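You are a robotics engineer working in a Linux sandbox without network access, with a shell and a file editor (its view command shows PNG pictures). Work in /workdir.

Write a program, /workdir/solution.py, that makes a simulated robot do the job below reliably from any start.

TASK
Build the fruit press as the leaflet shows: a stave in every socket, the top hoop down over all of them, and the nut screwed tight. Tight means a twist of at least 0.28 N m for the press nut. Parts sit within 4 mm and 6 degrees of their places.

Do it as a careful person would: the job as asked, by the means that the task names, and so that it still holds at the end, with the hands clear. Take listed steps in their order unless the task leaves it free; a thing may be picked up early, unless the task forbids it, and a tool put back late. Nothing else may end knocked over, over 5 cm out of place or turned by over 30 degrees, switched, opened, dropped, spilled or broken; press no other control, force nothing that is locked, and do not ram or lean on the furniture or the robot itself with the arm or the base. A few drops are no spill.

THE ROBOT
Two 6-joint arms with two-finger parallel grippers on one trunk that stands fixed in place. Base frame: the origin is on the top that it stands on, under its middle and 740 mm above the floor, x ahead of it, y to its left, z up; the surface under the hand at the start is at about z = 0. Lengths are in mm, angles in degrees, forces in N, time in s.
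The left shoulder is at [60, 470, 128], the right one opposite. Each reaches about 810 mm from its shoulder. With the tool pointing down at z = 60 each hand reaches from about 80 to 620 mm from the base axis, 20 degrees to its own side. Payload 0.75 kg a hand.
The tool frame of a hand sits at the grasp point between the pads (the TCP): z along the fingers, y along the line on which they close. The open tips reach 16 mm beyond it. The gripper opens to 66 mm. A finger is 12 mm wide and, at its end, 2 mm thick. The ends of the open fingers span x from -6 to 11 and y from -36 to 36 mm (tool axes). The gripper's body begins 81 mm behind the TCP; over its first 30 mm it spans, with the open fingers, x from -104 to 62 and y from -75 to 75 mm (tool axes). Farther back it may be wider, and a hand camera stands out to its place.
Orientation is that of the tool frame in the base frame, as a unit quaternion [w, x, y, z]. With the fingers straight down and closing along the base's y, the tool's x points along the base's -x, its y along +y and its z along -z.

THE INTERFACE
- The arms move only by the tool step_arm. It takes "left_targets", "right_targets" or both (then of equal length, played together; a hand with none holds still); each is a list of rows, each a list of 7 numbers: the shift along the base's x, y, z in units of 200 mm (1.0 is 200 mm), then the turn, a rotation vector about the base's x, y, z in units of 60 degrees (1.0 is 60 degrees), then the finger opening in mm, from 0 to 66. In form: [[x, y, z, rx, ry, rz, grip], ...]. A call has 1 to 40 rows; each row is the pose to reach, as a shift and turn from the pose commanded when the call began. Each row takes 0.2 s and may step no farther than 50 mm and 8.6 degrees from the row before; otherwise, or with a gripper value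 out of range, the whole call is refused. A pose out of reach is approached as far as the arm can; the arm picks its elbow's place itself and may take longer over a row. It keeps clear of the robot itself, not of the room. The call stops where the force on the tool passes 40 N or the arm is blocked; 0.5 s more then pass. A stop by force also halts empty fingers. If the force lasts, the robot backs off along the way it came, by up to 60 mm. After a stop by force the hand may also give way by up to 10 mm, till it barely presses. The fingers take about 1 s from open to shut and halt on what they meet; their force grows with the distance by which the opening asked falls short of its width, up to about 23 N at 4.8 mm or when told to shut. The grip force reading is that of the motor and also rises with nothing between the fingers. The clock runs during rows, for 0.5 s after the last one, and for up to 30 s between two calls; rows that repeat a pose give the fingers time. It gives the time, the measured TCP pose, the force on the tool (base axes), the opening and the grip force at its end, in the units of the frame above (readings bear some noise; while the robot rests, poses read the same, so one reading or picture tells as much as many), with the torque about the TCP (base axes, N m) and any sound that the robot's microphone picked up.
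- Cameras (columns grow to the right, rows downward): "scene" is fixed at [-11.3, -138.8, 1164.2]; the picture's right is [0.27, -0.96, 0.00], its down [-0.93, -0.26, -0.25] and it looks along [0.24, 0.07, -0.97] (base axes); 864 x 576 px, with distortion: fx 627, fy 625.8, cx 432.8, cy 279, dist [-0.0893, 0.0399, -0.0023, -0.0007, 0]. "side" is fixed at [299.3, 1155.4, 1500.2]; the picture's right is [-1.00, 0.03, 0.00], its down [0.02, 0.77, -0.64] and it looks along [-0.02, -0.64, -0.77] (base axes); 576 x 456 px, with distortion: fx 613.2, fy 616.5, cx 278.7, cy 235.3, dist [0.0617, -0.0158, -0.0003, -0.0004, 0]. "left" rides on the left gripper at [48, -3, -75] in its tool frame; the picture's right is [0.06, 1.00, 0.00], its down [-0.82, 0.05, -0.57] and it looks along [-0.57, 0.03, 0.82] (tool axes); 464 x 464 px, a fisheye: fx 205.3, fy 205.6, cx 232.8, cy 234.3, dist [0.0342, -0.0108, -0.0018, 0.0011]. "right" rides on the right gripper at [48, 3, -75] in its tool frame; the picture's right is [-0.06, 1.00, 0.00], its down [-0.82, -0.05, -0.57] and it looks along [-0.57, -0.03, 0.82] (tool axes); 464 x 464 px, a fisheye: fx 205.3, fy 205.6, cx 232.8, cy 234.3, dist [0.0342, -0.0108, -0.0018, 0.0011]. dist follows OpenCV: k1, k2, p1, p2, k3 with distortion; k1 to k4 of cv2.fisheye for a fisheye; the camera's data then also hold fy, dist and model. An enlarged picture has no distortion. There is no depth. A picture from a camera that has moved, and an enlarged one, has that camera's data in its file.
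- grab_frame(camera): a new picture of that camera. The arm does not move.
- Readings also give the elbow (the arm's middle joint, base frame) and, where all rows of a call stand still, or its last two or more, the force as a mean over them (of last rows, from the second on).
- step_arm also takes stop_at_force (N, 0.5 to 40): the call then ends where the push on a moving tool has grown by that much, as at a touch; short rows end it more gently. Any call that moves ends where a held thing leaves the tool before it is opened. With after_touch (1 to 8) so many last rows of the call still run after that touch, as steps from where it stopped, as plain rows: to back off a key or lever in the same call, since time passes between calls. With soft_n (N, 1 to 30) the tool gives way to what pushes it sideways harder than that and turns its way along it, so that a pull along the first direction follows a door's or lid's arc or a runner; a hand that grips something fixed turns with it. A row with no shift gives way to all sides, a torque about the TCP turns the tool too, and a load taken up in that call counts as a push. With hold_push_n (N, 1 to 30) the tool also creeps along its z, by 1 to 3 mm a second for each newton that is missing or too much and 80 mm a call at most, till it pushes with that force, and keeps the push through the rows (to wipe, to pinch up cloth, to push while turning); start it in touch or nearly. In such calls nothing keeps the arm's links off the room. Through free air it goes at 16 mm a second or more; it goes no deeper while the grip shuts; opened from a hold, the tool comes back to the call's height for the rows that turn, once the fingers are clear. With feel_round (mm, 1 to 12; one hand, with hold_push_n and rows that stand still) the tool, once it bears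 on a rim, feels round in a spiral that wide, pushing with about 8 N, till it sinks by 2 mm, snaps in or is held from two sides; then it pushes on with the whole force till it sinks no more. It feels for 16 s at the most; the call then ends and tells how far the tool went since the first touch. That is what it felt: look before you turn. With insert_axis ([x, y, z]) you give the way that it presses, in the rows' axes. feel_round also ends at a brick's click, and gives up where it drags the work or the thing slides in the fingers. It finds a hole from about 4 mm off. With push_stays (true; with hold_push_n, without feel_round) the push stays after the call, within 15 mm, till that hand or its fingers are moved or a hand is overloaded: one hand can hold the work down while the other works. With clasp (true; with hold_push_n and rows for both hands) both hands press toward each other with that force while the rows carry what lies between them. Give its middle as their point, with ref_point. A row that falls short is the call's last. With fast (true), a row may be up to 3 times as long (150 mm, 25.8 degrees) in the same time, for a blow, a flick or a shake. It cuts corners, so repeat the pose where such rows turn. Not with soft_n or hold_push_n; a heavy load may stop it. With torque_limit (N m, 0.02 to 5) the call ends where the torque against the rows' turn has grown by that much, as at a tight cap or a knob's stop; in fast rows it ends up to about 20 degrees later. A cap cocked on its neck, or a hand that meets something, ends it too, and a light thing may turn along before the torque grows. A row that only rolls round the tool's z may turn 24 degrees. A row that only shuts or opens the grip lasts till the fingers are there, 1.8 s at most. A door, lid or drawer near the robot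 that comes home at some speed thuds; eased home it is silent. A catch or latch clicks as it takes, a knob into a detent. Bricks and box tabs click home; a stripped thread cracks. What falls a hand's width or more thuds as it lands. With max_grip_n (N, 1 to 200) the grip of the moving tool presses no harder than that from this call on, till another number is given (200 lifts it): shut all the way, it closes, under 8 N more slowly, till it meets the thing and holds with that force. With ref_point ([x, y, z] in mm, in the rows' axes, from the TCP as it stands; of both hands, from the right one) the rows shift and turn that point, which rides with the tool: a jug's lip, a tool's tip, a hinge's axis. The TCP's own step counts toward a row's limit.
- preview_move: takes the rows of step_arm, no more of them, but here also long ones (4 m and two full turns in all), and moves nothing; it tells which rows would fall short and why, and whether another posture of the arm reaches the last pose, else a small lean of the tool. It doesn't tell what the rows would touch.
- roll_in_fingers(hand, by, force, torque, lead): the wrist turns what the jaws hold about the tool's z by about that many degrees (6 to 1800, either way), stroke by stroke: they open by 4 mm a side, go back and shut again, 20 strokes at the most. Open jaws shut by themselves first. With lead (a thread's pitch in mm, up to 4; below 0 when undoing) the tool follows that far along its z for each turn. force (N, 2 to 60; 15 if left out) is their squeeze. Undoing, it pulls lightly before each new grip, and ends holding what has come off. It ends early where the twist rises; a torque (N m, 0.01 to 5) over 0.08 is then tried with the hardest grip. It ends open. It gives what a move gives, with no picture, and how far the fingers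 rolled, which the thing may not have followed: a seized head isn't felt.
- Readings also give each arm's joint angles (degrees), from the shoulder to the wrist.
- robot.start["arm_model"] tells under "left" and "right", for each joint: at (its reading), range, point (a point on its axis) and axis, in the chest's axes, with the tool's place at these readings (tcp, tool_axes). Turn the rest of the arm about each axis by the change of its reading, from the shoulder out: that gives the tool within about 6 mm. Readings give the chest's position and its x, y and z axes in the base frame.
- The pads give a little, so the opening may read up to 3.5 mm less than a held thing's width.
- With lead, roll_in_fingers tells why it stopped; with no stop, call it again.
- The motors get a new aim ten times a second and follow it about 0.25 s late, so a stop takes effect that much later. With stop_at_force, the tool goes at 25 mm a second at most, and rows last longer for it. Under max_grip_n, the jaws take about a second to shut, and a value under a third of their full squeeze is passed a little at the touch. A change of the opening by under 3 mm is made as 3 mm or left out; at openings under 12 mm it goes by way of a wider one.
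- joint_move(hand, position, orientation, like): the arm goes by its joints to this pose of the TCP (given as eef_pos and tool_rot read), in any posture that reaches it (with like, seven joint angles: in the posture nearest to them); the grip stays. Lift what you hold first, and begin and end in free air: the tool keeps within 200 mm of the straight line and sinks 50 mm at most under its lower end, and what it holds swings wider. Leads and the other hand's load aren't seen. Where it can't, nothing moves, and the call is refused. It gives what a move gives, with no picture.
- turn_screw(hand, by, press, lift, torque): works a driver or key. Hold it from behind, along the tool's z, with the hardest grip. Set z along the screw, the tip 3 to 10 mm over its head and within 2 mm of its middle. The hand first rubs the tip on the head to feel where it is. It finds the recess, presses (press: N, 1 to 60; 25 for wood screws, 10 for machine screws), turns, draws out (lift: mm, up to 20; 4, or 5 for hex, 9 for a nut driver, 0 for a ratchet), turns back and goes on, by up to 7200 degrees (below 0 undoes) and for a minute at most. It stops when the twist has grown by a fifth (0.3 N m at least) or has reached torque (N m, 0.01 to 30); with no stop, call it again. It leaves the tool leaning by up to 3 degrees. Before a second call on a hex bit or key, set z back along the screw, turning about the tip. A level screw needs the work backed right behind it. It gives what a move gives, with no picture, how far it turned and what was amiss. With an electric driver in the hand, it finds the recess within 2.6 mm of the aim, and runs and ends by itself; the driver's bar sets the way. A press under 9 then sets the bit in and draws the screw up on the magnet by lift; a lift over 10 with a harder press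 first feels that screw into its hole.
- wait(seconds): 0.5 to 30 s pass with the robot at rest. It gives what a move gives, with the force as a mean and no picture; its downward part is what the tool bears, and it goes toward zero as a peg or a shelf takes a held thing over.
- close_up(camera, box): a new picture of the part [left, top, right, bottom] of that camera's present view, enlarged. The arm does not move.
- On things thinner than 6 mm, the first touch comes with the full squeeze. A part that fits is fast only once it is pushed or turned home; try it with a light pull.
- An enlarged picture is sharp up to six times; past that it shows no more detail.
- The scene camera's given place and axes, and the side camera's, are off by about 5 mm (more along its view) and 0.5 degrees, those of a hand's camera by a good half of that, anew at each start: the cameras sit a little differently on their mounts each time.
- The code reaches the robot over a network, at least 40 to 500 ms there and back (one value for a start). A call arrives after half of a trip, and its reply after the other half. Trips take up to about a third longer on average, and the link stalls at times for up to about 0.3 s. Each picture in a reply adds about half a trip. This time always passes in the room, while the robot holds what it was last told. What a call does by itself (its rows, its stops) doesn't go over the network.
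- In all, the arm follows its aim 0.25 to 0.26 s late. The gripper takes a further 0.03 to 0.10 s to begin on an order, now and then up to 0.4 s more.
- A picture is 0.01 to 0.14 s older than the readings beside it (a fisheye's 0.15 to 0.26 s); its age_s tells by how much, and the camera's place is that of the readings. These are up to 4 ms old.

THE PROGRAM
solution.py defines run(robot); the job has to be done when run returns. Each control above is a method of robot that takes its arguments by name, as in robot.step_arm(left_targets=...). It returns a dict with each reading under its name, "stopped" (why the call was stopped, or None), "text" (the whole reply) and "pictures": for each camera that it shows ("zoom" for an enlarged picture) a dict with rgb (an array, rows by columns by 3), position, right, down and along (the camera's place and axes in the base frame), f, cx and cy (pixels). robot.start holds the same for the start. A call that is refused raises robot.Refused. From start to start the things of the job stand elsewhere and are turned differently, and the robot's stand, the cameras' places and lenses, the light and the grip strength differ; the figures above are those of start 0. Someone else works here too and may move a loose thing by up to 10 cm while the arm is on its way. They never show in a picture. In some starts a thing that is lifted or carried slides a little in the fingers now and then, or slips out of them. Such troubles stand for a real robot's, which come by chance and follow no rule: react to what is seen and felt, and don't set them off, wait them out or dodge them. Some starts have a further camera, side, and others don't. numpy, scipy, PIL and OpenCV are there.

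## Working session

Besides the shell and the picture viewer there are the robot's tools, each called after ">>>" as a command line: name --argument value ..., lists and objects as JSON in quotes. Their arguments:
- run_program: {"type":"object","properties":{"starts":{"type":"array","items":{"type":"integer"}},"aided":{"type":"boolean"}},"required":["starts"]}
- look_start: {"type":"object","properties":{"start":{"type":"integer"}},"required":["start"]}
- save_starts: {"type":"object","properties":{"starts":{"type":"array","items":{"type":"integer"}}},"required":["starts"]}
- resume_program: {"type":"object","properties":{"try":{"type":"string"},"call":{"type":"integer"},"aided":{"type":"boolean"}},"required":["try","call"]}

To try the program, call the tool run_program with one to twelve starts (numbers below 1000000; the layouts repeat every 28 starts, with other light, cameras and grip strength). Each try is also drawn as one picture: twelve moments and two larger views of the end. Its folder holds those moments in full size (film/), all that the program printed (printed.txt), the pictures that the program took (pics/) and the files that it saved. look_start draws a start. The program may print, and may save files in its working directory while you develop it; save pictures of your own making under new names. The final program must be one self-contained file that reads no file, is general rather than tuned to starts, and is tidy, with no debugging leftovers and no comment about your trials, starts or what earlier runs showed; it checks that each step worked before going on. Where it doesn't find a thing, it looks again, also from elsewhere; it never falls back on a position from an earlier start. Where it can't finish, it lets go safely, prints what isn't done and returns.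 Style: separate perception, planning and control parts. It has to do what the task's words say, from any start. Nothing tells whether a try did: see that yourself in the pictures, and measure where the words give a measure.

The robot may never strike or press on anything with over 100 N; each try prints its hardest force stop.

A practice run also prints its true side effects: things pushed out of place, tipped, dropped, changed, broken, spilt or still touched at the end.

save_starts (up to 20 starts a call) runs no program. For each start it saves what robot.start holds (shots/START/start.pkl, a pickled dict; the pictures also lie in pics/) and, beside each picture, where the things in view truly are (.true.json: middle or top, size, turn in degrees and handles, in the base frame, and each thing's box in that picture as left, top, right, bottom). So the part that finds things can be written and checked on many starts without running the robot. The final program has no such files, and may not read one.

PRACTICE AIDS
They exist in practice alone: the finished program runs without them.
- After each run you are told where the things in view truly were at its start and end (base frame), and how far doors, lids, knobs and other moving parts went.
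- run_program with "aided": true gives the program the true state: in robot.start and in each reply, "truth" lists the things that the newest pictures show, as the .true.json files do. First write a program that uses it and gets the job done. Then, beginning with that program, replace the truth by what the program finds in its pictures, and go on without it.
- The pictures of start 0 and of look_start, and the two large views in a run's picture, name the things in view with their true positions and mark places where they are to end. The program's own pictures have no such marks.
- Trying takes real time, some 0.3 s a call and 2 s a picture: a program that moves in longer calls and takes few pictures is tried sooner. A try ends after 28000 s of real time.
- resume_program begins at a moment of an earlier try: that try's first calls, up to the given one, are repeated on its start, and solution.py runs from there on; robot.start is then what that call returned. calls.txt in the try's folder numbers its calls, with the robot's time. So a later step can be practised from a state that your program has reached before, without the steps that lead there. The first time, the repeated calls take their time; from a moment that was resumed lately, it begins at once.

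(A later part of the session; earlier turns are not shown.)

```bash
cd /workdir; cat src/60* src/70*; cat dev/src_run012/45*
```

```text
# =============================================================================
# Control: one arm
# =============================================================================

class Arm:
    """One arm: its readings, its commanded posture and the play between the two.

    Friction lets each joint rest anywhere in a band round its command.  The
    band's middle and half width are tracked, and every move commands a joint
    beyond its goal by just that much.
    """

    STILL = np.array([0.02, 0.03, 0.03, 0.04, 0.04, 0.1])
    SCATTER = np.array([0.08, 0.15, 0.22, 0.1, 0.1, 0.15])

    def __init__(self, robot, hand):
        self.robot, self.hand = robot, hand
        start = robot.start
        self.linkage = Linkage(np.add(start["arm_model"][hand]["point"][1], start["chest position"]))
        self.read(start)
        self.fisheye = View(start["pictures"][hand])
        self.given_mount = inverse(self.reading) @ self.fisheye.camera
        self.calibration = Calibration(self.linkage, self.given_mount)
        self.command, self.opening, self.in_step = self.linkage.joints(self.reading), 66.0, False
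        self.play = np.zeros((6, 2))
        self.doubt = np.tile(np.diag([0.2, 0.12]) ** 2, (6, 1, 1))
        self.stopped = None

    def read(self, reply):
        w, x, y, z = reply[self.hand + "_tool_rot"]
        self.reading = pose(reply[self.hand + "_eef_pos"], Rotation.from_quat([x, y, z, w]).as_matrix())
        q = np.array(reply[self.hand + "_joint angles"], float)[[0, 1, 3, 4, 5, 6]]
        q *= [-1, 1, 1, -1, 1, -1] if self.hand == "left" else 1
        weights = np.r_[[1 / 0.06] * 3, [1 / 0.08] * 3]
        misfit = step_between(self.linkage.tool(q), self.reading, self.reading[:3, 3])
        rows = np.r_[self.linkage.jacobian(q) * weights[:, None], np.eye(6) / 0.04]
        self.q = q + np.linalg.lstsq(rows, np.r_[misfit * weights, np.zeros(6)], rcond=None)[0]
        self.width = reply[self.hand + "_grip_width"]
        self.torque = np.array(reply[self.hand + "_ft_torque"])
        self.reply = reply

    @property
    def tool(self):
        return self.calibration.tool(self.q)

    def look(self, points=None):
        """A picture of the hand's camera, enlarged on the points if there are any."""
        if points is None:
            picture = self.robot.grab_frame(camera=self.hand)["pictures"][self.hand]
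        else:
            self.fisheye.camera = self.tool @ self.calibration.mount()
            picture = self.robot.close_up(camera=self.hand, box=self.fisheye.box_round(points))["pictures"]["zoom"]
        view = View(picture)
        misfit = step_between(self.linkage.tool(self.q), view.camera @ inverse(self.given_mount), self.linkage.tool(self.q)[:3, 3])
        self.q = self.q + np.linalg.solve(self.linkage.jacobian(self.q), misfit)
        view.camera = self.tool @ self.calibration.mount()
        view.screens = [(finger_shape(self.width), self.tool)]
        return view

    def band(self, q):
        """Middle and half width of the range in which reading minus command comes to rest."""
        load = loads(q)
        middle = np.array([0, 0, 0.25, 0, 0.1, 0]) + np.array([0, 2.07, 0, 0.6, 0.36, 0]) * load
        half = np.array([0.14, 0.46 + 1.13 * abs(load[1]), 0.4, 0.12, 0.23, 0.24])
        return middle + self.play[:, 0], np.maximum(half + self.play[:, 1], 0.3 * half)

    def send(self, commands, opening=None, **options):
        """Plays joint commands as rows, with more put in where they are too far apart."""
        self.opening = self.opening if opening is None else opening
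        rows = [q for a, b in zip([self.command, *commands], commands) for q in self.linkage.rows_between(a, b)]
        self.stopped = None
        while rows and not self.stopped:
            origin = self.linkage.tool(self.command)
            steps = [step_between(origin, self.linkage.tool(q), origin[:3, 3]) for q in rows[:40]]
            targets = [[*map(float, step[3:] / 200), *map(float, step[:3] / 60), float(self.opening)] for step in steps]
            reply = self.robot.step_arm(**{self.hand + "_targets": targets}, **options)
            self.read(reply)
            self.command, rows = rows[len(steps) - 1], rows[40:]
            self.stopped = reply["stopped"] or ("out of reach" if "out of reach" in reply["text"] else None)
        if self.stopped:
            self.command, self.in_step = self.q - self.band(self.q)[0], False
        return not self.stopped

    def follow(self, path, opening=None, free=True, rest=1, **options):
        """Moves through postures.  In free air the outcome corrects the friction bands."""
        commands, command, last, way = [], self.command, self.q, np.zeros(6)
        for q in path:
            moves = np.abs(q - last) > self.STILL
            way, last = np.where(moves, np.sign(q - last), way), np.where(moves, q, last)
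            middle, half = self.band(last)
            if not commands and len(path) > 1:
                commands.append(np.where(moves, self.q - middle + 0.7 * way * half, command))
            command = np.where(way != 0, last - middle + way * half, command)
            commands.append(command.clip(JOINT_LOW + [2, 2, 12, 2, 2, 2], JOINT_HIGH - 2))
        before = self.q
        arrived = self.send(commands + commands[-1:] * rest, opening, **options)
        if arrived and free:
            self.learn(way, min(np.abs(self.q - before).max(), 40))
        return arrived

    def learn(self, way, travel):
        self.doubt += np.diag([0.02 + 0.002 * travel, 0.005 + 0.001 * travel]) ** 2
        middle, half = self.band(self.q)
        for j in np.flatnonzero(way):
            sight = np.array([1.0, -way[j]])
            gain = self.doubt[j] @ sight / (sight @ self.doubt[j] @ sight + (0.8 * self.SCATTER[j]) ** 2)
            self.play[j] += gain * (self.q[j] - self.command[j] - middle[j] + way[j] * half[j])
            self.doubt[j] -= np.outer(gain, sight @ self.doubt[j])

    def fall_in_step(self):
        """Makes the commanded posture known again, by a joint move on the spot."""
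        T = self.linkage.tool(self.command)
        x, y, z, w = Rotation.from_matrix(T[:3, :3]).as_quat()
        self.read(self.robot.joint_move(hand=self.hand, position=[float(v) for v in T[:3, 3]],
                                        orientation=[float(v) for v in (w, x, y, z)], like=self.reply[self.hand + "_joint angles"]))
        self.in_step = True

    def slide(self, T, pace=6.0, **options):
        """Moves the tool along a straight line, pace mm a row."""
        start = self.tool
        step = step_between(start, T, start[:3, 3])
        count = int(max(norm(step[3:]) / pace, norm(step[:3]) / 4)) + 1
        path = [self.calibration.joints(blend(start, T, (i + 1) / count)) for i in range(count)]
        if any(q is None for q in path):
            raise Setback("a pose is out of reach")
        return self.follow(path, **options)

    def trim(self, T, point, side, height=2.0, angle=1.0, along=UP, tries=7):
        """Brings a point of the tool within side, height (taken along a direction) and angle of its place.

        Every joint that is moved lands a little off, so only those move that are worth it.
        """
        weights = np.eye(6) / angle
        weights[3:, 3:] = np.eye(3) / side + np.outer(along, along) * (1 / height - 1 / side)
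        for _ in range(tries):
            pivot = carry(self.tool, point)
            miss = weights @ step_between(self.tool, T, pivot)
            if norm(miss) < 1:
                return True
            slopes = weights @ self.linkage.jacobian(self.q, carry(self.linkage.tool(self.q), point))
            choices = []
            for used in list(itertools.product((0, 1), repeat=6))[1:]:
                part = slopes * used
                change = np.linalg.solve(part.T @ part + 0.01 * np.eye(6), part.T @ miss)
                left = np.sum((miss - part @ change) ** 2)
                choices.append((left + 0.35 * np.sum((part * self.SCATTER) ** 2), tuple(change)))
            if not self.follow([self.q + min(choices)[1]]):
                break
        return False

    def grip(self, opening):
        """Sets the fingers' opening with the arm at ease, pushing on nothing."""
        self.doubt[1:3, 0, 0] += 0.15 ** 2
        return self.send([self.q - self.band(self.q)[0]] * 2, opening)
# =============================================================================
# Control: the job
# =============================================================================

ORIGIN = np.zeros(3)


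class Builder:
    def __init__(self, robot):
        self.robot = robot
        self.arms = [Arm(robot, "left"), Arm(robot, "right")]
        self.busy = None
        self.held, self.in_hand = None, None
        press, found = survey(View(robot.start["pictures"]["scene"]))
        things = []
        for kind, T in found:
            things.append(Thing(EMPTY_RACK if kind is RACK else kind, T))
            if kind is RACK:
                rack = things[-1]
                for k in range(-2, 3):
                    things.append(Thing(STAVE, T @ upright(RACK_PITCH * k, 0, RACK_FLOOR)))
                    things[-1].rack = rack
        self.world = World(press, things, self.arms)

    # ---- getting about

    def travel(self, arm, q, opening=None):
        """Goes to a posture by a free way, once the other arm is out of it."""
        other = self.arms[arm is self.arms[0]]
        if self.busy is other:
            self.park(other)
        self.busy = arm
        points, point = hand_skin(max(arm.width, opening or 0)), PAD
        if self.held:
            points, point = np.r_[points, carry(self.in_hand, part_skin(self.held.kind))], self.in_hand[:3, 3]
        obstacles = self.world.obstacles(self.held) + arm_solids(other.linkage, other.q)
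        if not arm.follow(route(arm, q, points, point, obstacles), opening, rest=2):
            raise Setback(f"the arm was stopped on its way: {arm.stopped}")
        if not arm.in_step:
            arm.fall_in_step()

    def park(self, arm):
        self.travel(arm, np.array([0, -19, 91, 0, 108, 0.0]), 66)
        self.busy = None

    # ---- looking

    def see_fingers(self, arm):
        """Measures where the camera sits against the fingertips."""
        arm.grip(44)
        view = arm.look(carry(arm.tool, [(3, -30, 16), (3, 30, 16), (15, -40, -15), (15, 40, -15)]))
        view.screens = []
        fit = measure(view, finger_shape(arm.width), arm.tool, (0.4, 0.4, 0.4, 3, 3, 3), pivot=carry(arm.tool, (0, 0, 16)))
        arm.calibration.seat = inverse(fit.pose) @ view.camera

    def see_press(self, arm):
        """Takes the arm's bearings from the press."""
        press, view = self.world.press, arm.look()
        pivot = carry(press, (0, 0, 60))
        others = self.world.standing(self.held) + ([(self.held.kind.shape, arm.tool @ self.in_hand)] if self.held else [])
        if arm.calibration.sightings:
            fit = measure(view, PRESS.shape, press, (1, 1, 1, 4, 4, 3), others, pivot)
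        else:
            T = find_all(view, PRESS, press[0, 3] + np.array([-70, 70]), press[1, 3] + np.array([-70, 70]))[0][1]
            T = T @ upright(0, 0, 0, -36 * round((yaw_of(T) - yaw_of(press)) / 36))
            fit = max((measure(view, PRESS.shape, T @ upright(0, 0, 0, yaw), (3, 3, 1.5, 4, 4, 10), pivot=pivot)
                       for yaw in (-7.2, 0, 7.2)), key=lambda fit: fit.support)
        if fit.support < 0.5:
            raise Setback("the press is not seen")
        arm.calibration.add_sighting(arm.q, press @ inverse(fit.pose) @ view.camera, fit.information, pivot)
        return view

    def calibrate(self, arm):
        self.see_fingers(arm)
        middle = carry(self.world.press, (0, 0, 50))
        for tilt, roll, side in ((15, 0, 0), (20, 80, 12), (35, -10, 0), (15, -80, -12)):
            R = (about_z(heading(middle - arm.linkage.shoulder)) @ turn((side, 0, 0)) @ about_y(-tilt) @ about_z(roll)
                 @ FINGERS_DOWN)
            self.travel(arm, leaning(arm, pose(middle + R[:, 2] * 200 / R[2, 2], R), middle)[0], 66)
            self.see_press(arm)

    def see(self, arm, thing, spread, shape=None):
        """The pose of a thing near where it is thought to be, or None."""
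        shape = shape or thing.kind.shape
        corners = np.concatenate([solid.corners for solid in shape.solids])
        view = arm.look(carry(thing.pose, corners + 2 * spread[3] * np.sign(corners) * (1, 1, 0)))
        fit = measure(view, shape, thing.pose, spread, self.world.obstacles(thing, *[t for t in self.world.things if t.rack is thing]))
        return fit.pose if fit.support > 0.45 else None

    def see_held(self, arm):
        """Measures how the part sits in the fingers."""
        kind = self.held.kind
        view = arm.look(carry(arm.tool @ self.in_hand, part_skin(kind)))
        fit = measure(view, kind.shape, arm.tool @ self.in_hand, kind.spread(3, 2, 1.5, 1.5), pivot=carry(arm.tool, PAD))
        if fit.support < 0.4:
            raise Setback(f"the {kind.name} is not seen in the hand")
        self.in_hand = inverse(arm.tool) @ fit.pose

    def locate(self, arm, thing, side):
        """Finds a standing thing anew and takes the arm's height from it."""
        T = self.see(arm, thing, thing.kind.spread(0.5, side / 2, side, min(side, 3)))
        if T is None:
            raise Setback(f"the {thing.kind.name} is not where it was")
        thing.pose = flat(T, thing.pose[2, 3])
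        arm.calibration.local = thing.pose @ inverse(T) @ arm.calibration.local

    def locate_rack(self, arm, rack):
        T = self.see(arm, rack, (0.5, 0.5, 2, 8, 8, 3), RACK.shape)
        if T is None:
            raise Setback("a rack is not where it was")
        change, rack.pose = flat(T) @ inverse(rack.pose), flat(T)
        for thing in self.world.things:
            if thing.rack is rack:
                thing.pose, thing.rack = change @ thing.pose, None

    # ---- taking and leaving

    def take(self, move):
        arm, thing, G, hold = move.arm, move.thing, move.grasp, HOLDS[move.thing.kind]
        thing.pose = move.take.pose
        above = shifted(thing.pose @ G, UP * 50)
        self.travel(arm, leaning(arm, above, carry(above, PAD))[0], hold.gape)
        if thing.rack:
            self.locate_rack(arm, thing.rack)
        self.locate(arm, thing, 4 if thing.kind is STAVE else 8)
        arm.slide(shifted(thing.pose @ G, UP * 22), 14, rest=0)
        arm.slide(shifted(thing.pose @ G, UP * 2), 7)
        self.locate(arm, thing, 1.5)
        arm.trim(thing.pose @ G, PAD, 1.4, 1.5, 2)
        self.in_hand = inverse(arm.tool) @ thing.pose
        arm.grip(0)
        if not hold.width - 4.5 < arm.width < hold.width + 3:
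            raise Setback(f"the {thing.kind.name} was missed")
        self.in_hand[1, 3] = inverse(G)[1, 3]
        self.held = thing
        arm.slide(shifted(arm.tool, UP * 32), 6)
        self.see_held(arm)

    def vantage(self, arm, seat, T):
        """The tool pose near T from which the press shows best past the hand and its load."""
        def worth(U):
            view = arm.fisheye
            view.camera, view.screens = U @ arm.calibration.mount(), [(finger_shape(arm.width), U), (self.held.kind.shape, U @ self.in_hand)]
            top = carry(self.world.press, circle(9, SPINDLE_TOP))
            clear = (view.shows(view.pixels(top), 15) & ~view.hidden(top)).mean()
            return len(visible_edges(view, PRESS.shape, self.world.press, self.world.standing(self.held))[0]) + 600 * clear

        ahead = unit(T[:3, 0] * (1, 1, 0))
        shifts = [-ahead * a + np.cross(ahead, UP) * b for a in (0, 25, 40, 55) for b in (-50, -25, 0, 25, 50)]
        return shifted(T, max(shifts, key=lambda shift: worth(shifted(T, shift)) - 3 * norm(shift)))

    def tool_for(self, T, z):
        """The tool pose that has the held part over the pose T at the height z."""
        return shifted(T, UP * (z - T[2, 3])) @ inverse(self.in_hand)

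    def height(self, arm):
        return (arm.tool @ self.in_hand)[2, 3]

    def enter(self, arm, T, entry, side):
        """Lines the part up just over its entry and lowers it in by the shoulder alone, which keeps it in line."""
        point = self.in_hand[:3, 3]
        q = arm.calibration.joints(self.tool_for(T, entry))
        if q is None:
            raise Setback("a pose is out of reach")
        way = arm.linkage.jacobian(q, carry(arm.linkage.tool(q), point))[3:, 1]
        down = np.eye(6)[1] / -way[2]
        hover = arm.calibration.tool(q - 6 * down)
        arm.slide(hover, free=False)
        arm.trim(hover, point, side, 3, 1.2, unit(way))
        depth = self.height(arm) - max(entry - 9, T[2, 3])
        arm.follow([arm.q + down * depth * share for share in (0.25, 0.5, 0.75, 1)], free=False)
        return self.height(arm) < max(entry - 5, T[2, 3] + 2.5)

    def leave(self, move):
        arm, thing, seat, T = move.arm, move.thing, move.seat, move.leave.pose
        if seat.on_spindle:
            above = self.vantage(arm, seat, self.tool_for(T, seat.entry + 26))
        else:
            above = self.tool_for(T, seat.entry + (30 if seat.kind is STAVE else 20))
        for attempt in range(5):
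            self.travel(arm, leaning(arm, above, carry(above, self.in_hand[:3, 3]))[0]) if attempt == 0 else arm.slide(above)
            self.see_held(arm)
            if not seat.entry:
                break
            self.see_press(arm)
            arm.slide(self.tool_for(T, seat.entry + (24 if seat.kind is STAVE else 16)), 15)
            if self.enter(arm, T, seat.entry, 0.4 if seat.on_spindle else 0.7):
                break
            arm.slide(shifted(arm.tool, UP * 12))
            above = arm.calibration.tool(leaning(arm, above, carry(above, self.in_hand[:3, 3]))[0])
        else:
            raise Setback(f"the {thing.kind.name} did not go in")
        if thing.kind is NUT and seat.entry:
            return
        arm.slide(self.tool_for(T, T[2, 3] + (move.leave.drop or -1.5)), 8, free=False)
        arm.grip(HOLDS[thing.kind].release)
        thing.pose, self.held = T, None
        arm.slide(shifted(arm.tool, UP * 24), 6)
        if seat.entry:
            seen = self.see(arm, thing, thing.kind.spread(1.5, 2, 1.5, 5))

    def build(self):
        for arm in self.arms:
            self.calibrate(arm)
        for step in self.world.steps:
            for seat in sorted(step, key=lambda seat: -norm(seat.pose[:3, 3] - self.arms[0].linkage.shoulder)):
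                self.fill(seat)

    def fill(self, seat):
        while not self.world.occupant(seat):
            move = next_move(self.world, seat)
            self.take(move)
            self.leave(move)
            if move.seat is seat:
                move.thing.seat = seat


def run(robot):
    Builder(robot).build()
TABLE_X, TABLE_Y = (-100, 760), (-720, 720)
STOCK = ((LEAFLET, 1), (RACK, 2), (TOP_HOOP, 1), (LOWER_HOOP, 1), (PLATE, 1), (STRAINER, 1), (BLOCK, 2), (NUT, 1), (WASHER, 1))


def flat(T, z=0.0):
    return upright(*T[:2, 3], z, yaw_of(T))


def survey(view):
    press = flat(find_all(view, PRESS, (100, 600), (-400, 400))[0][1])
    press = max((press @ upright(0, 0, 0, 36 * k) for k in range(5)), key=lambda T: colour_match(view, FEET, T))
    press = upright(*press[:2, 3], 0, wrap(yaw_of(press), 180))
    found = []
    for kind, count in STOCK:
        poses = []
        for score, T in find_all(view, kind, TABLE_X, TABLE_Y):
            if all(norm(T[:2, 3] - U[:2, 3]) > (55 if kind is RACK else 20) for U in poses):
                poses.append(flat(T))
        found += [(kind, T) for T in poses[:count]]
    return press, found
```

```bash
cd /workdir; cat dev/hooks.py dev/e_nut.py dev/build.py dev/tplan.py dev/tdiag.py
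```

```text
import pickle, time, traceback, copy
np.set_printoptions(precision=1,suppress=True,linewidth=200)
LOG=[]; OUT=open('log.txt','w'); STATE=dict(calls=0,clock=0,depth=0,b=None)
def note(*a): print(*a,file=OUT,flush=True)
_NAMES={id(k.shape):n for n,k in list(globals().items()) if isinstance(k,Kind)}
def keep(name,view,**k):
    LOG.append(dict(name=name,image=view.image.astype(np.uint8),camera=view.camera.copy(),focal=view.focal,centre=view.centre,lens=view.lens,distortion=view.distortion,**k)); return view
_measure=measure
def measure(view,shape,start,spread,others=(),pivot=None,**k):
    f=_measure(view,shape,start,spread,others,pivot,**k)
    if view.lens!='radial':
        n=_NAMES.get(id(shape),'other'); px=visible_edges(view,shape,f.pose,others)[1]
        keep(n,view,pose=f.pose,start=start,spread=spread,px=px,support=f.support,pivot=pivot,others=[(_NAMES[id(s)],T) for s,T in others if id(s) in _NAMES],screens=[T for s,T in view.screens],width=STATE.get('width'))
        note('    #%d %s %.2f n%d'%(len(LOG)-1,n,f.support,f.count),step_between(start,f.pose,start[:3,3] if pivot is None else pivot))
    return f
class Spy:
    def __init__(s,r): s.r=r; s.start=r.start; s.Refused=r.Refused
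    def __getattr__(s,n):
        def f(**k):
            STATE['calls']+=1; r=getattr(s.r,n)(**k); STATE['clock']=r.get('clock') or STATE['clock']
            if r.get('stopped') or 'sound' in r.get('text','') or 'out of reach' in r.get('text',''): note('    !',n,r.get('stopped'),'|',r['text'].split('chest axes')[-1][40:400].replace('\n',' '),r.get('sound'))
            return r
        return f
def where(arm):
    b=STATE['b']; T=arm.tool@b.in_hand if b.held else arm.tool
    return '%s %s lean %.1f w%.1f c%d t%.0f'%(arm.hand[0],carry(inverse(b.world.press),T[:3,3]),lean_of(T if b.held else T@pose(ORIGIN,FINGERS_DOWN)),arm.width,STATE['calls'],STATE['clock'])
def spy(cls,name):
    g=getattr(cls,name)
    def f(self,*a,**k):
        c=STATE['calls']
        if name=='look': STATE['width']=self.width; return g(self,*a,**k)
        r=g(self,*a,**k); arm=self if cls is Arm else a[0]
        extra=''
        if name in('trim','slide'): extra=step_between(arm.tool,a[0],carry(arm.tool,a[1] if name=='trim' else PAD))
        note('  %s%s %s +%d'%(name,'' if r is None else '=%s'%r,where(arm),STATE['calls']-c),extra); return r
    setattr(cls,name,f)
for n in('trim','slide','grip','look'): spy(Arm,n)
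for n in('travel','enter'): spy(Builder,n)
_follow=Arm.follow; MOVES=[]
def follow(self,path,*a,**k):
    q,u=self.q.copy(),self.command.copy(); r=_follow(self,path,*a,**k); MOVES.append((self.hand,len(path),k.get('free',True),q,u,path[-1],self.q.copy(),self.command.copy(),self.play.copy(),STATE['clock'])); return r
Arm.follow=follow
_next=next_move
def next_move(world,seat):
    t=time.process_time(); m=_next(world,seat)
    note('MOVE %s %s tilt %d cost %.1f drop %g %s from %s to %s (%.1fs)'%(seat.kind.name,m.arm.hand,round(np.degrees(np.arctan2(-m.grasp[2,0],-m.grasp[2,2]))),m.cost,m.leave.drop,'' if m.seat is seat else 'RELAY',m.thing.pose[:3,3],carry(inverse(world.press),m.seat.pose[:3,3]),time.process_time()-t)); return m
_fill=Builder.fill
def checkpoint(b):
    note('CHECKPOINT call %d'%STATE['calls'])
    A=[{k:v for k,v in a.__dict__.items() if k not in('robot','fisheye','reply','calibration','linkage')} for a in b.arms]
    C=[{k:v for k,v in a.calibration.__dict__.items() if k!='linkage'} for a in b.arms]; seats=[s for st in b.world.steps for s in st]; th=b.world.things
    W=[(_NAMES[id(t.kind.shape)],t.pose,seats.index(t.seat) if t.seat else None,th.index(t.rack) if t.rack else None) for t in th]
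    pickle.dump(dict(A=A,C=C,W=W,press=b.world.press,busy=b.arms.index(b.busy) if b.busy else None,calls=STATE['calls'],start=STATE['start']),open('state_%d.pkl'%STATE['calls'],'wb'))
def restore(robot,path):
    d=pickle.load(open(path,'rb')); now=robot.start; robot.start=d['start']; STATE['start']=d['start']; b=Builder.__new__(Builder); b.robot=robot; b.arms=[Arm(robot,'left'),Arm(robot,'right')]
    for a,A,C in zip(b.arms,d['A'],d['C']): a.__dict__.update(A); a.calibration.__dict__.update(C)
    b.world=World(d['press'],[Thing(globals()[n],T) for n,T,_,_ in d['W']],b.arms); seats=[s for st in b.world.steps for s in st]
    for t,(_,_,s,r) in zip(b.world.things,d['W']): t.seat=None if s is None else seats[s]; t.rack=None if r is None else b.world.things[r]
    b.busy=None if d['busy'] is None else b.arms[d['busy']]; b.held=b.in_hand=None; STATE['calls']=d['calls']; return b
def fill(self,seat):
    if not self.world.occupant(seat): checkpoint(self)
    return _fill(self,seat)
Builder.fill=fill
_init=Builder.__init__
def init(self,robot): STATE['b']=self; STATE['start']={k:v for k,v in robot.start.items()}; _init(self,robot)
Builder.__init__=init
_run=run
def run(robot):
    robot=Spy(robot)
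    try: globals().get('experiment',_run)(robot)
    except Exception: traceback.print_exc(limit=-3,file=OUT); print(traceback.format_exc(limit=-2))
    finally: OUT.flush(); pickle.dump(LOG,open('log.pkl','wb')); pickle.dump(MOVES,open('moves.pkl','wb'))
def experiment(robot):
    b=restore(robot,'/workdir/runs/012_start0/state_432.pkl'); STATE['b']=b
    seat=b.world.steps[-1][0]
    move=next_move(b.world,seat); b.take(move); b.leave(move)
    arm=move.arm; nut=move.thing; press=b.world.press
    nut.pose=arm.tool@b.in_hand
    arm.grip(42); b.held=None
    arm.slide(shifted(arm.tool,UP*28),6)
    AX=np.array([0,0,6.0])
    def look(first=False):
        yaws=(0,) if first else (0,12,25,45,70,-12)
        view=arm.look(carry(nut.pose,np.r_[circle(56,10),circle(56,24)]))
        best=max((measure(view,NUT.shape,nut.pose@upright(0,0,0,-y),(2,2,6,2,2,2),[(PRESS.shape,press)]) for y in yaws[:1 if first else 3]),key=lambda f:f.support)
        T=best.pose; note('NUT',carry(inverse(press),T[:3,3]),'lean %.1f yaw %.1f sup %.2f'%(lean_of(T),yaw_of(T),best.support))
        nut.pose=flat(T,T[2,3])
    def posture(z,roll):
        c=np.r_[nut.pose[:2,3],z]
        R=about_z(heading(c-arm.linkage.shoulder))@FINGERS_DOWN
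        q,lean=leaning(arm,pose(c-R@AX,R),c); q[5]=roll; return q
    def tq(): return float(arm.torque@arm.reading[:3,2])
    look(True)
    tight=False
    for stroke in range(30):
        z=nut.pose[2,3]
        q=posture(z+40,0); across=heading(arm.calibration.tool(q)[:3,1])
        wing=wrap(across-yaw_of(nut.pose)-70+40,180)-40
        start=wrap(across-yaw_of(nut.pose)-70+35,180)-35
        note('STROKE',stroke,'z %.1f start %.0f'%(z,start))
        arm.follow([posture(z+40,start)]); 
        arm.follow([posture(z+h,start) for h in (33,26,19,13)])
        note('  low',where(arm),'off',arm.tool[:2,3]-nut.pose[:2,3],'tq %.2f'%tq())
        end=110
        slow=z<170.5
        q0=arm.q.copy(); n=int((end-start)/(6 if slow else 22))+1
        path=[np.r_[arm.command[:5],r] for r in np.linspace(start,end,n+1)[1:]]
        ok=arm.send(path,torque_limit=0.15)
        note('  turned',ok,arm.stopped,'roll %.1f'%arm.q[5],'tq %.2f'%tq(),'F',arm.reply['left_contact_force'],where(arm))
        if not ok:
            note(arm.reply['text'][-400:])
            for i in range(40):
                arm.send([np.r_[arm.command[:5],arm.command[5]+1.5]]*2)
                note('   step cmd %.1f roll %.2f tq %.2f'%(arm.command[5],arm.q[5],tq()),arm.reply['left_contact_force'],arm.torque,arm.reply.get('sound'))
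                if abs(tq())>0.45: tight=True; break
        turned=arm.q[5]
        arm.send([np.r_[arm.command[:5],arm.q[5]-12]])
        across=heading(arm.tool[:3,1])
        nut.pose=upright(*nut.pose[:3,3],across-12-38)
        arm.follow([posture(z+h,arm.q[5]) for h in (19,26,33,40)])
        look()
        if tight: break
    note('TIGHT call',STATE['calls'])
    keep('scene',View(robot.close_up(camera='scene',box=[320,180,470,280])['pictures']['zoom']))
    keep('hand',arm.look())
    for t in b.world.things:
        if t.kind is BLOCK and t.pose[2,3]>100: b.see(arm,t,BLOCK.spread(1,6,2,2))
    z=nut.pose[2,3]; r=arm.q[5]
    arm.follow([posture(z+h,r) for h in (33,26,19,13)])
    for i in range(45):
        arm.send([np.r_[arm.command[:5],arm.command[5]+2.5]]*2)
        note('   over cmd %.1f roll %.2f tq %.2f'%(arm.command[5],arm.q[5],tq()),arm.reply['left_contact_force'],arm.torque,arm.reply.get('sound'))
        if abs(tq())>2.0 or arm.stopped: break
    arm.send([np.r_[arm.command[:5],arm.q[5]-20]])
    arm.follow([posture(z+h,arm.q[5]) for h in (19,26,33,40)])
    keep('hand',arm.look())
import glob,sys
files=sorted(glob.glob('/workdir/src/*.py'))
txt='\n\n'.join(open(f).read() for f in files)
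open('/workdir/dev/lib.py','w').write(txt)
for f in sys.argv[1:]: txt+='\n\n'+open(f).read()
open('/workdir/solution.py','w').write(txt)
compile(txt,'solution.py','exec')
from fitgeo import *; import pickle,json,glob,time
OUT={**pickle.load(open('/tmp/find_0.pkl','rb'))[2],**pickle.load(open('/tmp/find_14.pkl','rb'))[2]}
class FA:
    def __init__(s,hand,y,rng=None):
        s.hand=hand; s.linkage=Linkage([60,y,128]); s.calibration=Calibration(s.linkage,np.eye(4))
        if rng is not None: s.calibration.values[:6]+=rng.normal(size=6)*1.7
def mkworld(s,rng=None):
    tr=json.load(open(glob.glob('/workdir/shots/%d/pics/*scene*.true.json'%(s%28))[0]))['things']; s%=28
    w=World([FA('left',470,rng),FA('right',-470,rng)]); st=[t for t in tr if t['name']=='oak stave']; rk=[st[2],st[7]]
    for th in list(w.things):
        k=th.kind; m=[t for t in tr if t['name']==k.name]
        if k is RACK: t=rk.pop()
        elif m: t=m[0]; tr.remove(t)
        else:
            T=flat(OUT[s,k.name][0][1]); w.place(th,upright(*T[:2,3]) if k is PRESS else T); continue
        w.place(th,upright(*t['centre'][:2],0,t['yaw']))
    return w
def tilt(g): G=g.tool; return '%s%d'%('w' if g.width==28 and g.gape<50 else '',round(np.sign(-G[2,0])*-np.degrees(np.arccos(-G[2,2]))))
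def do(w,seat):
    line=''
    for k in range(4):
        try: m=next_move(w,seat)
        except Setback as e: return line+' FAIL'
        line+=' %s%s:%.0f'%(m.arm.hand[0].upper(),tilt(m.grasp),m.cost)+('d%d'%m.leave.drop if m.leave.drop else ''); m.thing.pose=m.leave.pose; m.thing.seat=m.seat
        if m.seat is seat: m.thing.fitted=True; return line
    return line+' LOOP'
if __name__=='__main__':
  for s in map(int,sys.argv[1:]):
    w=mkworld(s,np.random.default_rng(s) if s>=28 else None); line='%2d'%s; t0=time.time()
    for step in w.steps:
        line+=' |'+step[0].kind.name.split()[-1][:2]; left=list(step)
        while left:
            seat=hardest(w,left); left.remove(seat); line+=do(w,seat)+(',' if left else '')
    print(line,'%.0fs'%(time.time()-t0),flush=True)
from tplan import *
np.set_printoptions(precision=0,suppress=True,linewidth=200)
for s,kind,i in eval(sys.argv[1]):
    w=mkworld(s); seats=[x for x in w.seats if x.kind is kind]; seat=seats[i]
    for x in w.seats[:w.seats.index(seat)]:
        if x.kind is not kind:
            th=next(t for t in w.things if t.kind is x.kind and not t.fitted); th.pose=x.pose; th.seat=x; th.fitted=True
    print(s,kind.name,'press',w.press.pose[:2,3],'leaflet',w.things[3].pose[:2,3],round(yaw_of(w.things[3].pose)))
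    for th in w.things:
        if th.kind is kind:
            print('  at',th.pose[:2,3],round(yaw_of(th.pose)),'takes',np.array([x.cost for x in takings(w,th,th.pose).values()]))
            print('     near',[(o.kind.name,round(clearance(carry(th.pose,part_skin(kind)),[(o.kind.shape,o.pose)]+[]) if 0 else o.kind.shape.gap(carry(inverse(o.pose)@th.pose,part_skin(kind))).min())) for o in w.known(th) if o.kind.shape.gap(carry(inverse(o.pose)@th.pose,part_skin(kind))).min()<45])
    print('  leaves',np.array([x.cost for x in leavings(w,seat).values()]))
```

```bash
cd /workdir; cat dev/fitgeo.py | head -40; cat dev/dv.py dev/sheet.py; ls runs | tail -5; ls runs/012_start0 | head -30; ls shots | head -40; ls shots/6/pics
```

```text
import sys; sys.path.insert(0,'/workdir/dev')
import lib; from lib import *; from vis0 import load; from sheet import sheet
np.set_printoptions(precision=2,suppress=True,linewidth=200)
def overlay(view,items,scale=2,gamma=1.0,others=()):
    im=(255*(view.image/255)**gamma).astype(np.uint8); im=cv2.resize(im,None,fx=scale,fy=scale,interpolation=cv2.INTER_CUBIC)
    for shape,T in items:
        _,px,_=visible_edges(view,shape,T,others)
        for p in px: cv2.circle(im,tuple(int(round(c*16)) for c in (p+.5)*scale-.5),16,(0,255,0),-1,cv2.LINE_AA,4)
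    return im
def onz(v,px,z):
    d=v.camera[:3,:3]@v.rays(px); return v.eye+d*(z-v.eye[2])/d[2]
def fitparams(make,p0,views,poses,free,reaches=(12,8,5,3,2,2),common=False,psig=3.0):
    p=dict(p0)
    for reach in reaches:
        sh=make(**p); A=[];b=[];W=[]; n=len(free)+6*len(views)
        for k,(v,T) in enumerate(zip(views,poses)):
            eye=carry(inverse(T),v.eye); E=sh.edges_from(eye); ed,px,nr=visible_edges(v,sh,T)
            idx=[int(np.argmin(norm(E[:,0]-e[0]))) for e in ed]
            pl,st=edge_peaks(v,px,nr,ed[:,2].any(1),reach)
            best=(np.sqrt(st)*np.exp(-.5*(pl/(.7*reach))**2)).argmax(1); r=np.arange(len(ed)); m=pl[r,best]; s=st[r,best]
            J=np.zeros((len(ed),n))
            for i,f in enumerate(free):
                for d in (1e-3,-1e-3):
                    E2=make(**{**p,f:p[f]+d}).edges_from(eye)
                    if len(E2)==len(E): break
                J[:,i]=((v.pixels(carry(T,E2[idx,0]))-px)*nr).sum(1)/d
            for i in range(6): J[:,len(free)+6*k+i]=((v.pixels(carry(nudged(T,np.eye(6)[i]*1e-3,T[:3,3]),ed[:,0]))-px)*nr).sum(1)*1e3
            A.append(J); b.append(m); W.append(np.minimum(s/.08,1))
        A,b,W=map(np.concatenate,(A,b,W)); x=np.zeros(n)
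        pr=np.diag(np.r_[[1/psig**2]*len(free),np.tile([.3,.3,.1,.01,.01,.01],len(views))])
        for it in range(6):
            w=W/(1+((b-A@x)/(reach*.4))**2)**2; H=A.T@(A*w[:,None])+pr; x=np.linalg.solve(H,A.T@(w*b))
        for i,f in enumerate(free): p[f]+=x[i]
        poses=[nudged(T,x[len(free)+6*k:][:6],T[:3,3]) for k,T in enumerate(poses)]
    print({k:round(float(v),2) for k,v in p.items()},'sd',np.sqrt(np.diag(np.linalg.inv(H)))[:len(free)]*.4,'agree %.2f'%((np.abs(b-A@x)<1)&(W>.3)).mean())
    for T in poses: print('   ',T[:3,3],turn_of(T))
    return p,poses
import sys; sys.path.insert(0,'/workdir/dev')
from fitgeo import *; import pickle,glob
def mkview(e):
    c=e['camera']; v=View(dict(right=c[:3,0],down=c[:3,1],along=c[:3,2],position=c[:3,3],rgb=e['image'],f=e['focal'][0],fy=e['focal'][1],cx=e['centre'][0],cy=e['centre'][1],model=e['lens'],dist=e['distortion'])); return v
def getlog(n,start=None): return pickle.load(open(glob.glob('/workdir/runs/%03d_start%s/log.pkl'%(n,'*' if start is None else start))[0],'rb'))
def show(L,idx,cols=4,h=400,scale=1,dots=True):
    ims=[]
    for i in idx:
        e=L[i]; im=cv2.resize(e['image'],None,fx=scale,fy=scale,interpolation=cv2.INTER_CUBIC)
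        if dots:
            for p in e.get('px',[]): cv2.circle(im,tuple(int(round(c*16)) for c in (p+.5)*scale-.5),10,(0,255,0),-1,cv2.LINE_AA,4)
        ims.append(im)
    sheet(ims,['%d %s %.2f'%(i,L[i]['name'],L[i].get('support',0)) for i in idx],cols=cols,h=h)
if __name__=='__main__':
    a=sys.argv[1].split(':'); L=getlog(int(a[0]),a[1] if len(a)>1 else None); idx=[int(x) for x in sys.argv[2:]]; show(L,idx,cols=min(4,len(idx)),h=400 if len(idx)>3 else 560,scale=1 if len(idx)>3 else 2)
import sys,pickle,numpy as np,cv2
def sheet(ims,names=None,cols=4,out='/workdir/v/a.png',h=464):
    ims=[cv2.resize(m,(int(m.shape[1]*h/m.shape[0]),h),interpolation=cv2.INTER_AREA if m.shape[0]>h else cv2.INTER_CUBIC) for m in ims]
    w=max(m.shape[1] for m in ims); cols=min(cols,len(ims)); rows=(len(ims)+cols-1)//cols
    W=np.zeros((rows*h,cols*w,3),np.uint8)
    for i,m in enumerate(ims):
        m=np.ascontiguousarray(m)
        if names: cv2.putText(m,str(names[i]),(4,16),0,.55,(255,0,255),2)
        W[i//cols*h:i//cols*h+h,i%cols*w:i%cols*w+m.shape[1]]=m
    cv2.imwrite(out,W[...,::-1])
if __name__=='__main__':
    L=pickle.load(open(sys.argv[1]+'/log.pkl','rb')); D={l['name']:l for l in L}; n=sys.argv[4:]
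    sheet([D[k]['pic']['rgb'] for k in n],n,cols=int(sys.argv[2]),h=int(sys.argv[3]))
009_start0
010_start0
011_start0
012_start0
013_start0
calls.txt
film
film.png
log.pkl
log.txt
moves.pkl
pics
printed.txt
solution.py
state_104.pkl
state_125.pkl
state_144.pkl
state_169.pkl
state_188.pkl
state_213.pkl
state_23.pkl
state_231.pkl
state_261.pkl
state_285.pkl
state_306.pkl
state_327.pkl
state_356.pkl
state_380.pkl
state_406.pkl
state_432.pkl
state_46.pkl
state_76.pkl
0
1
10
11
12
13
14
15
16
17
18
19
2
20
21
22
23
24
25
26
27
3
4
5
6
7
8
9
000_left.json
000_left.png
000_left.true.json
000_right.json
000_right.png
000_right.true.json
000_scene.json
000_scene.png
000_scene.true.json
000_side.json
000_side.png
000_side.true.json
```

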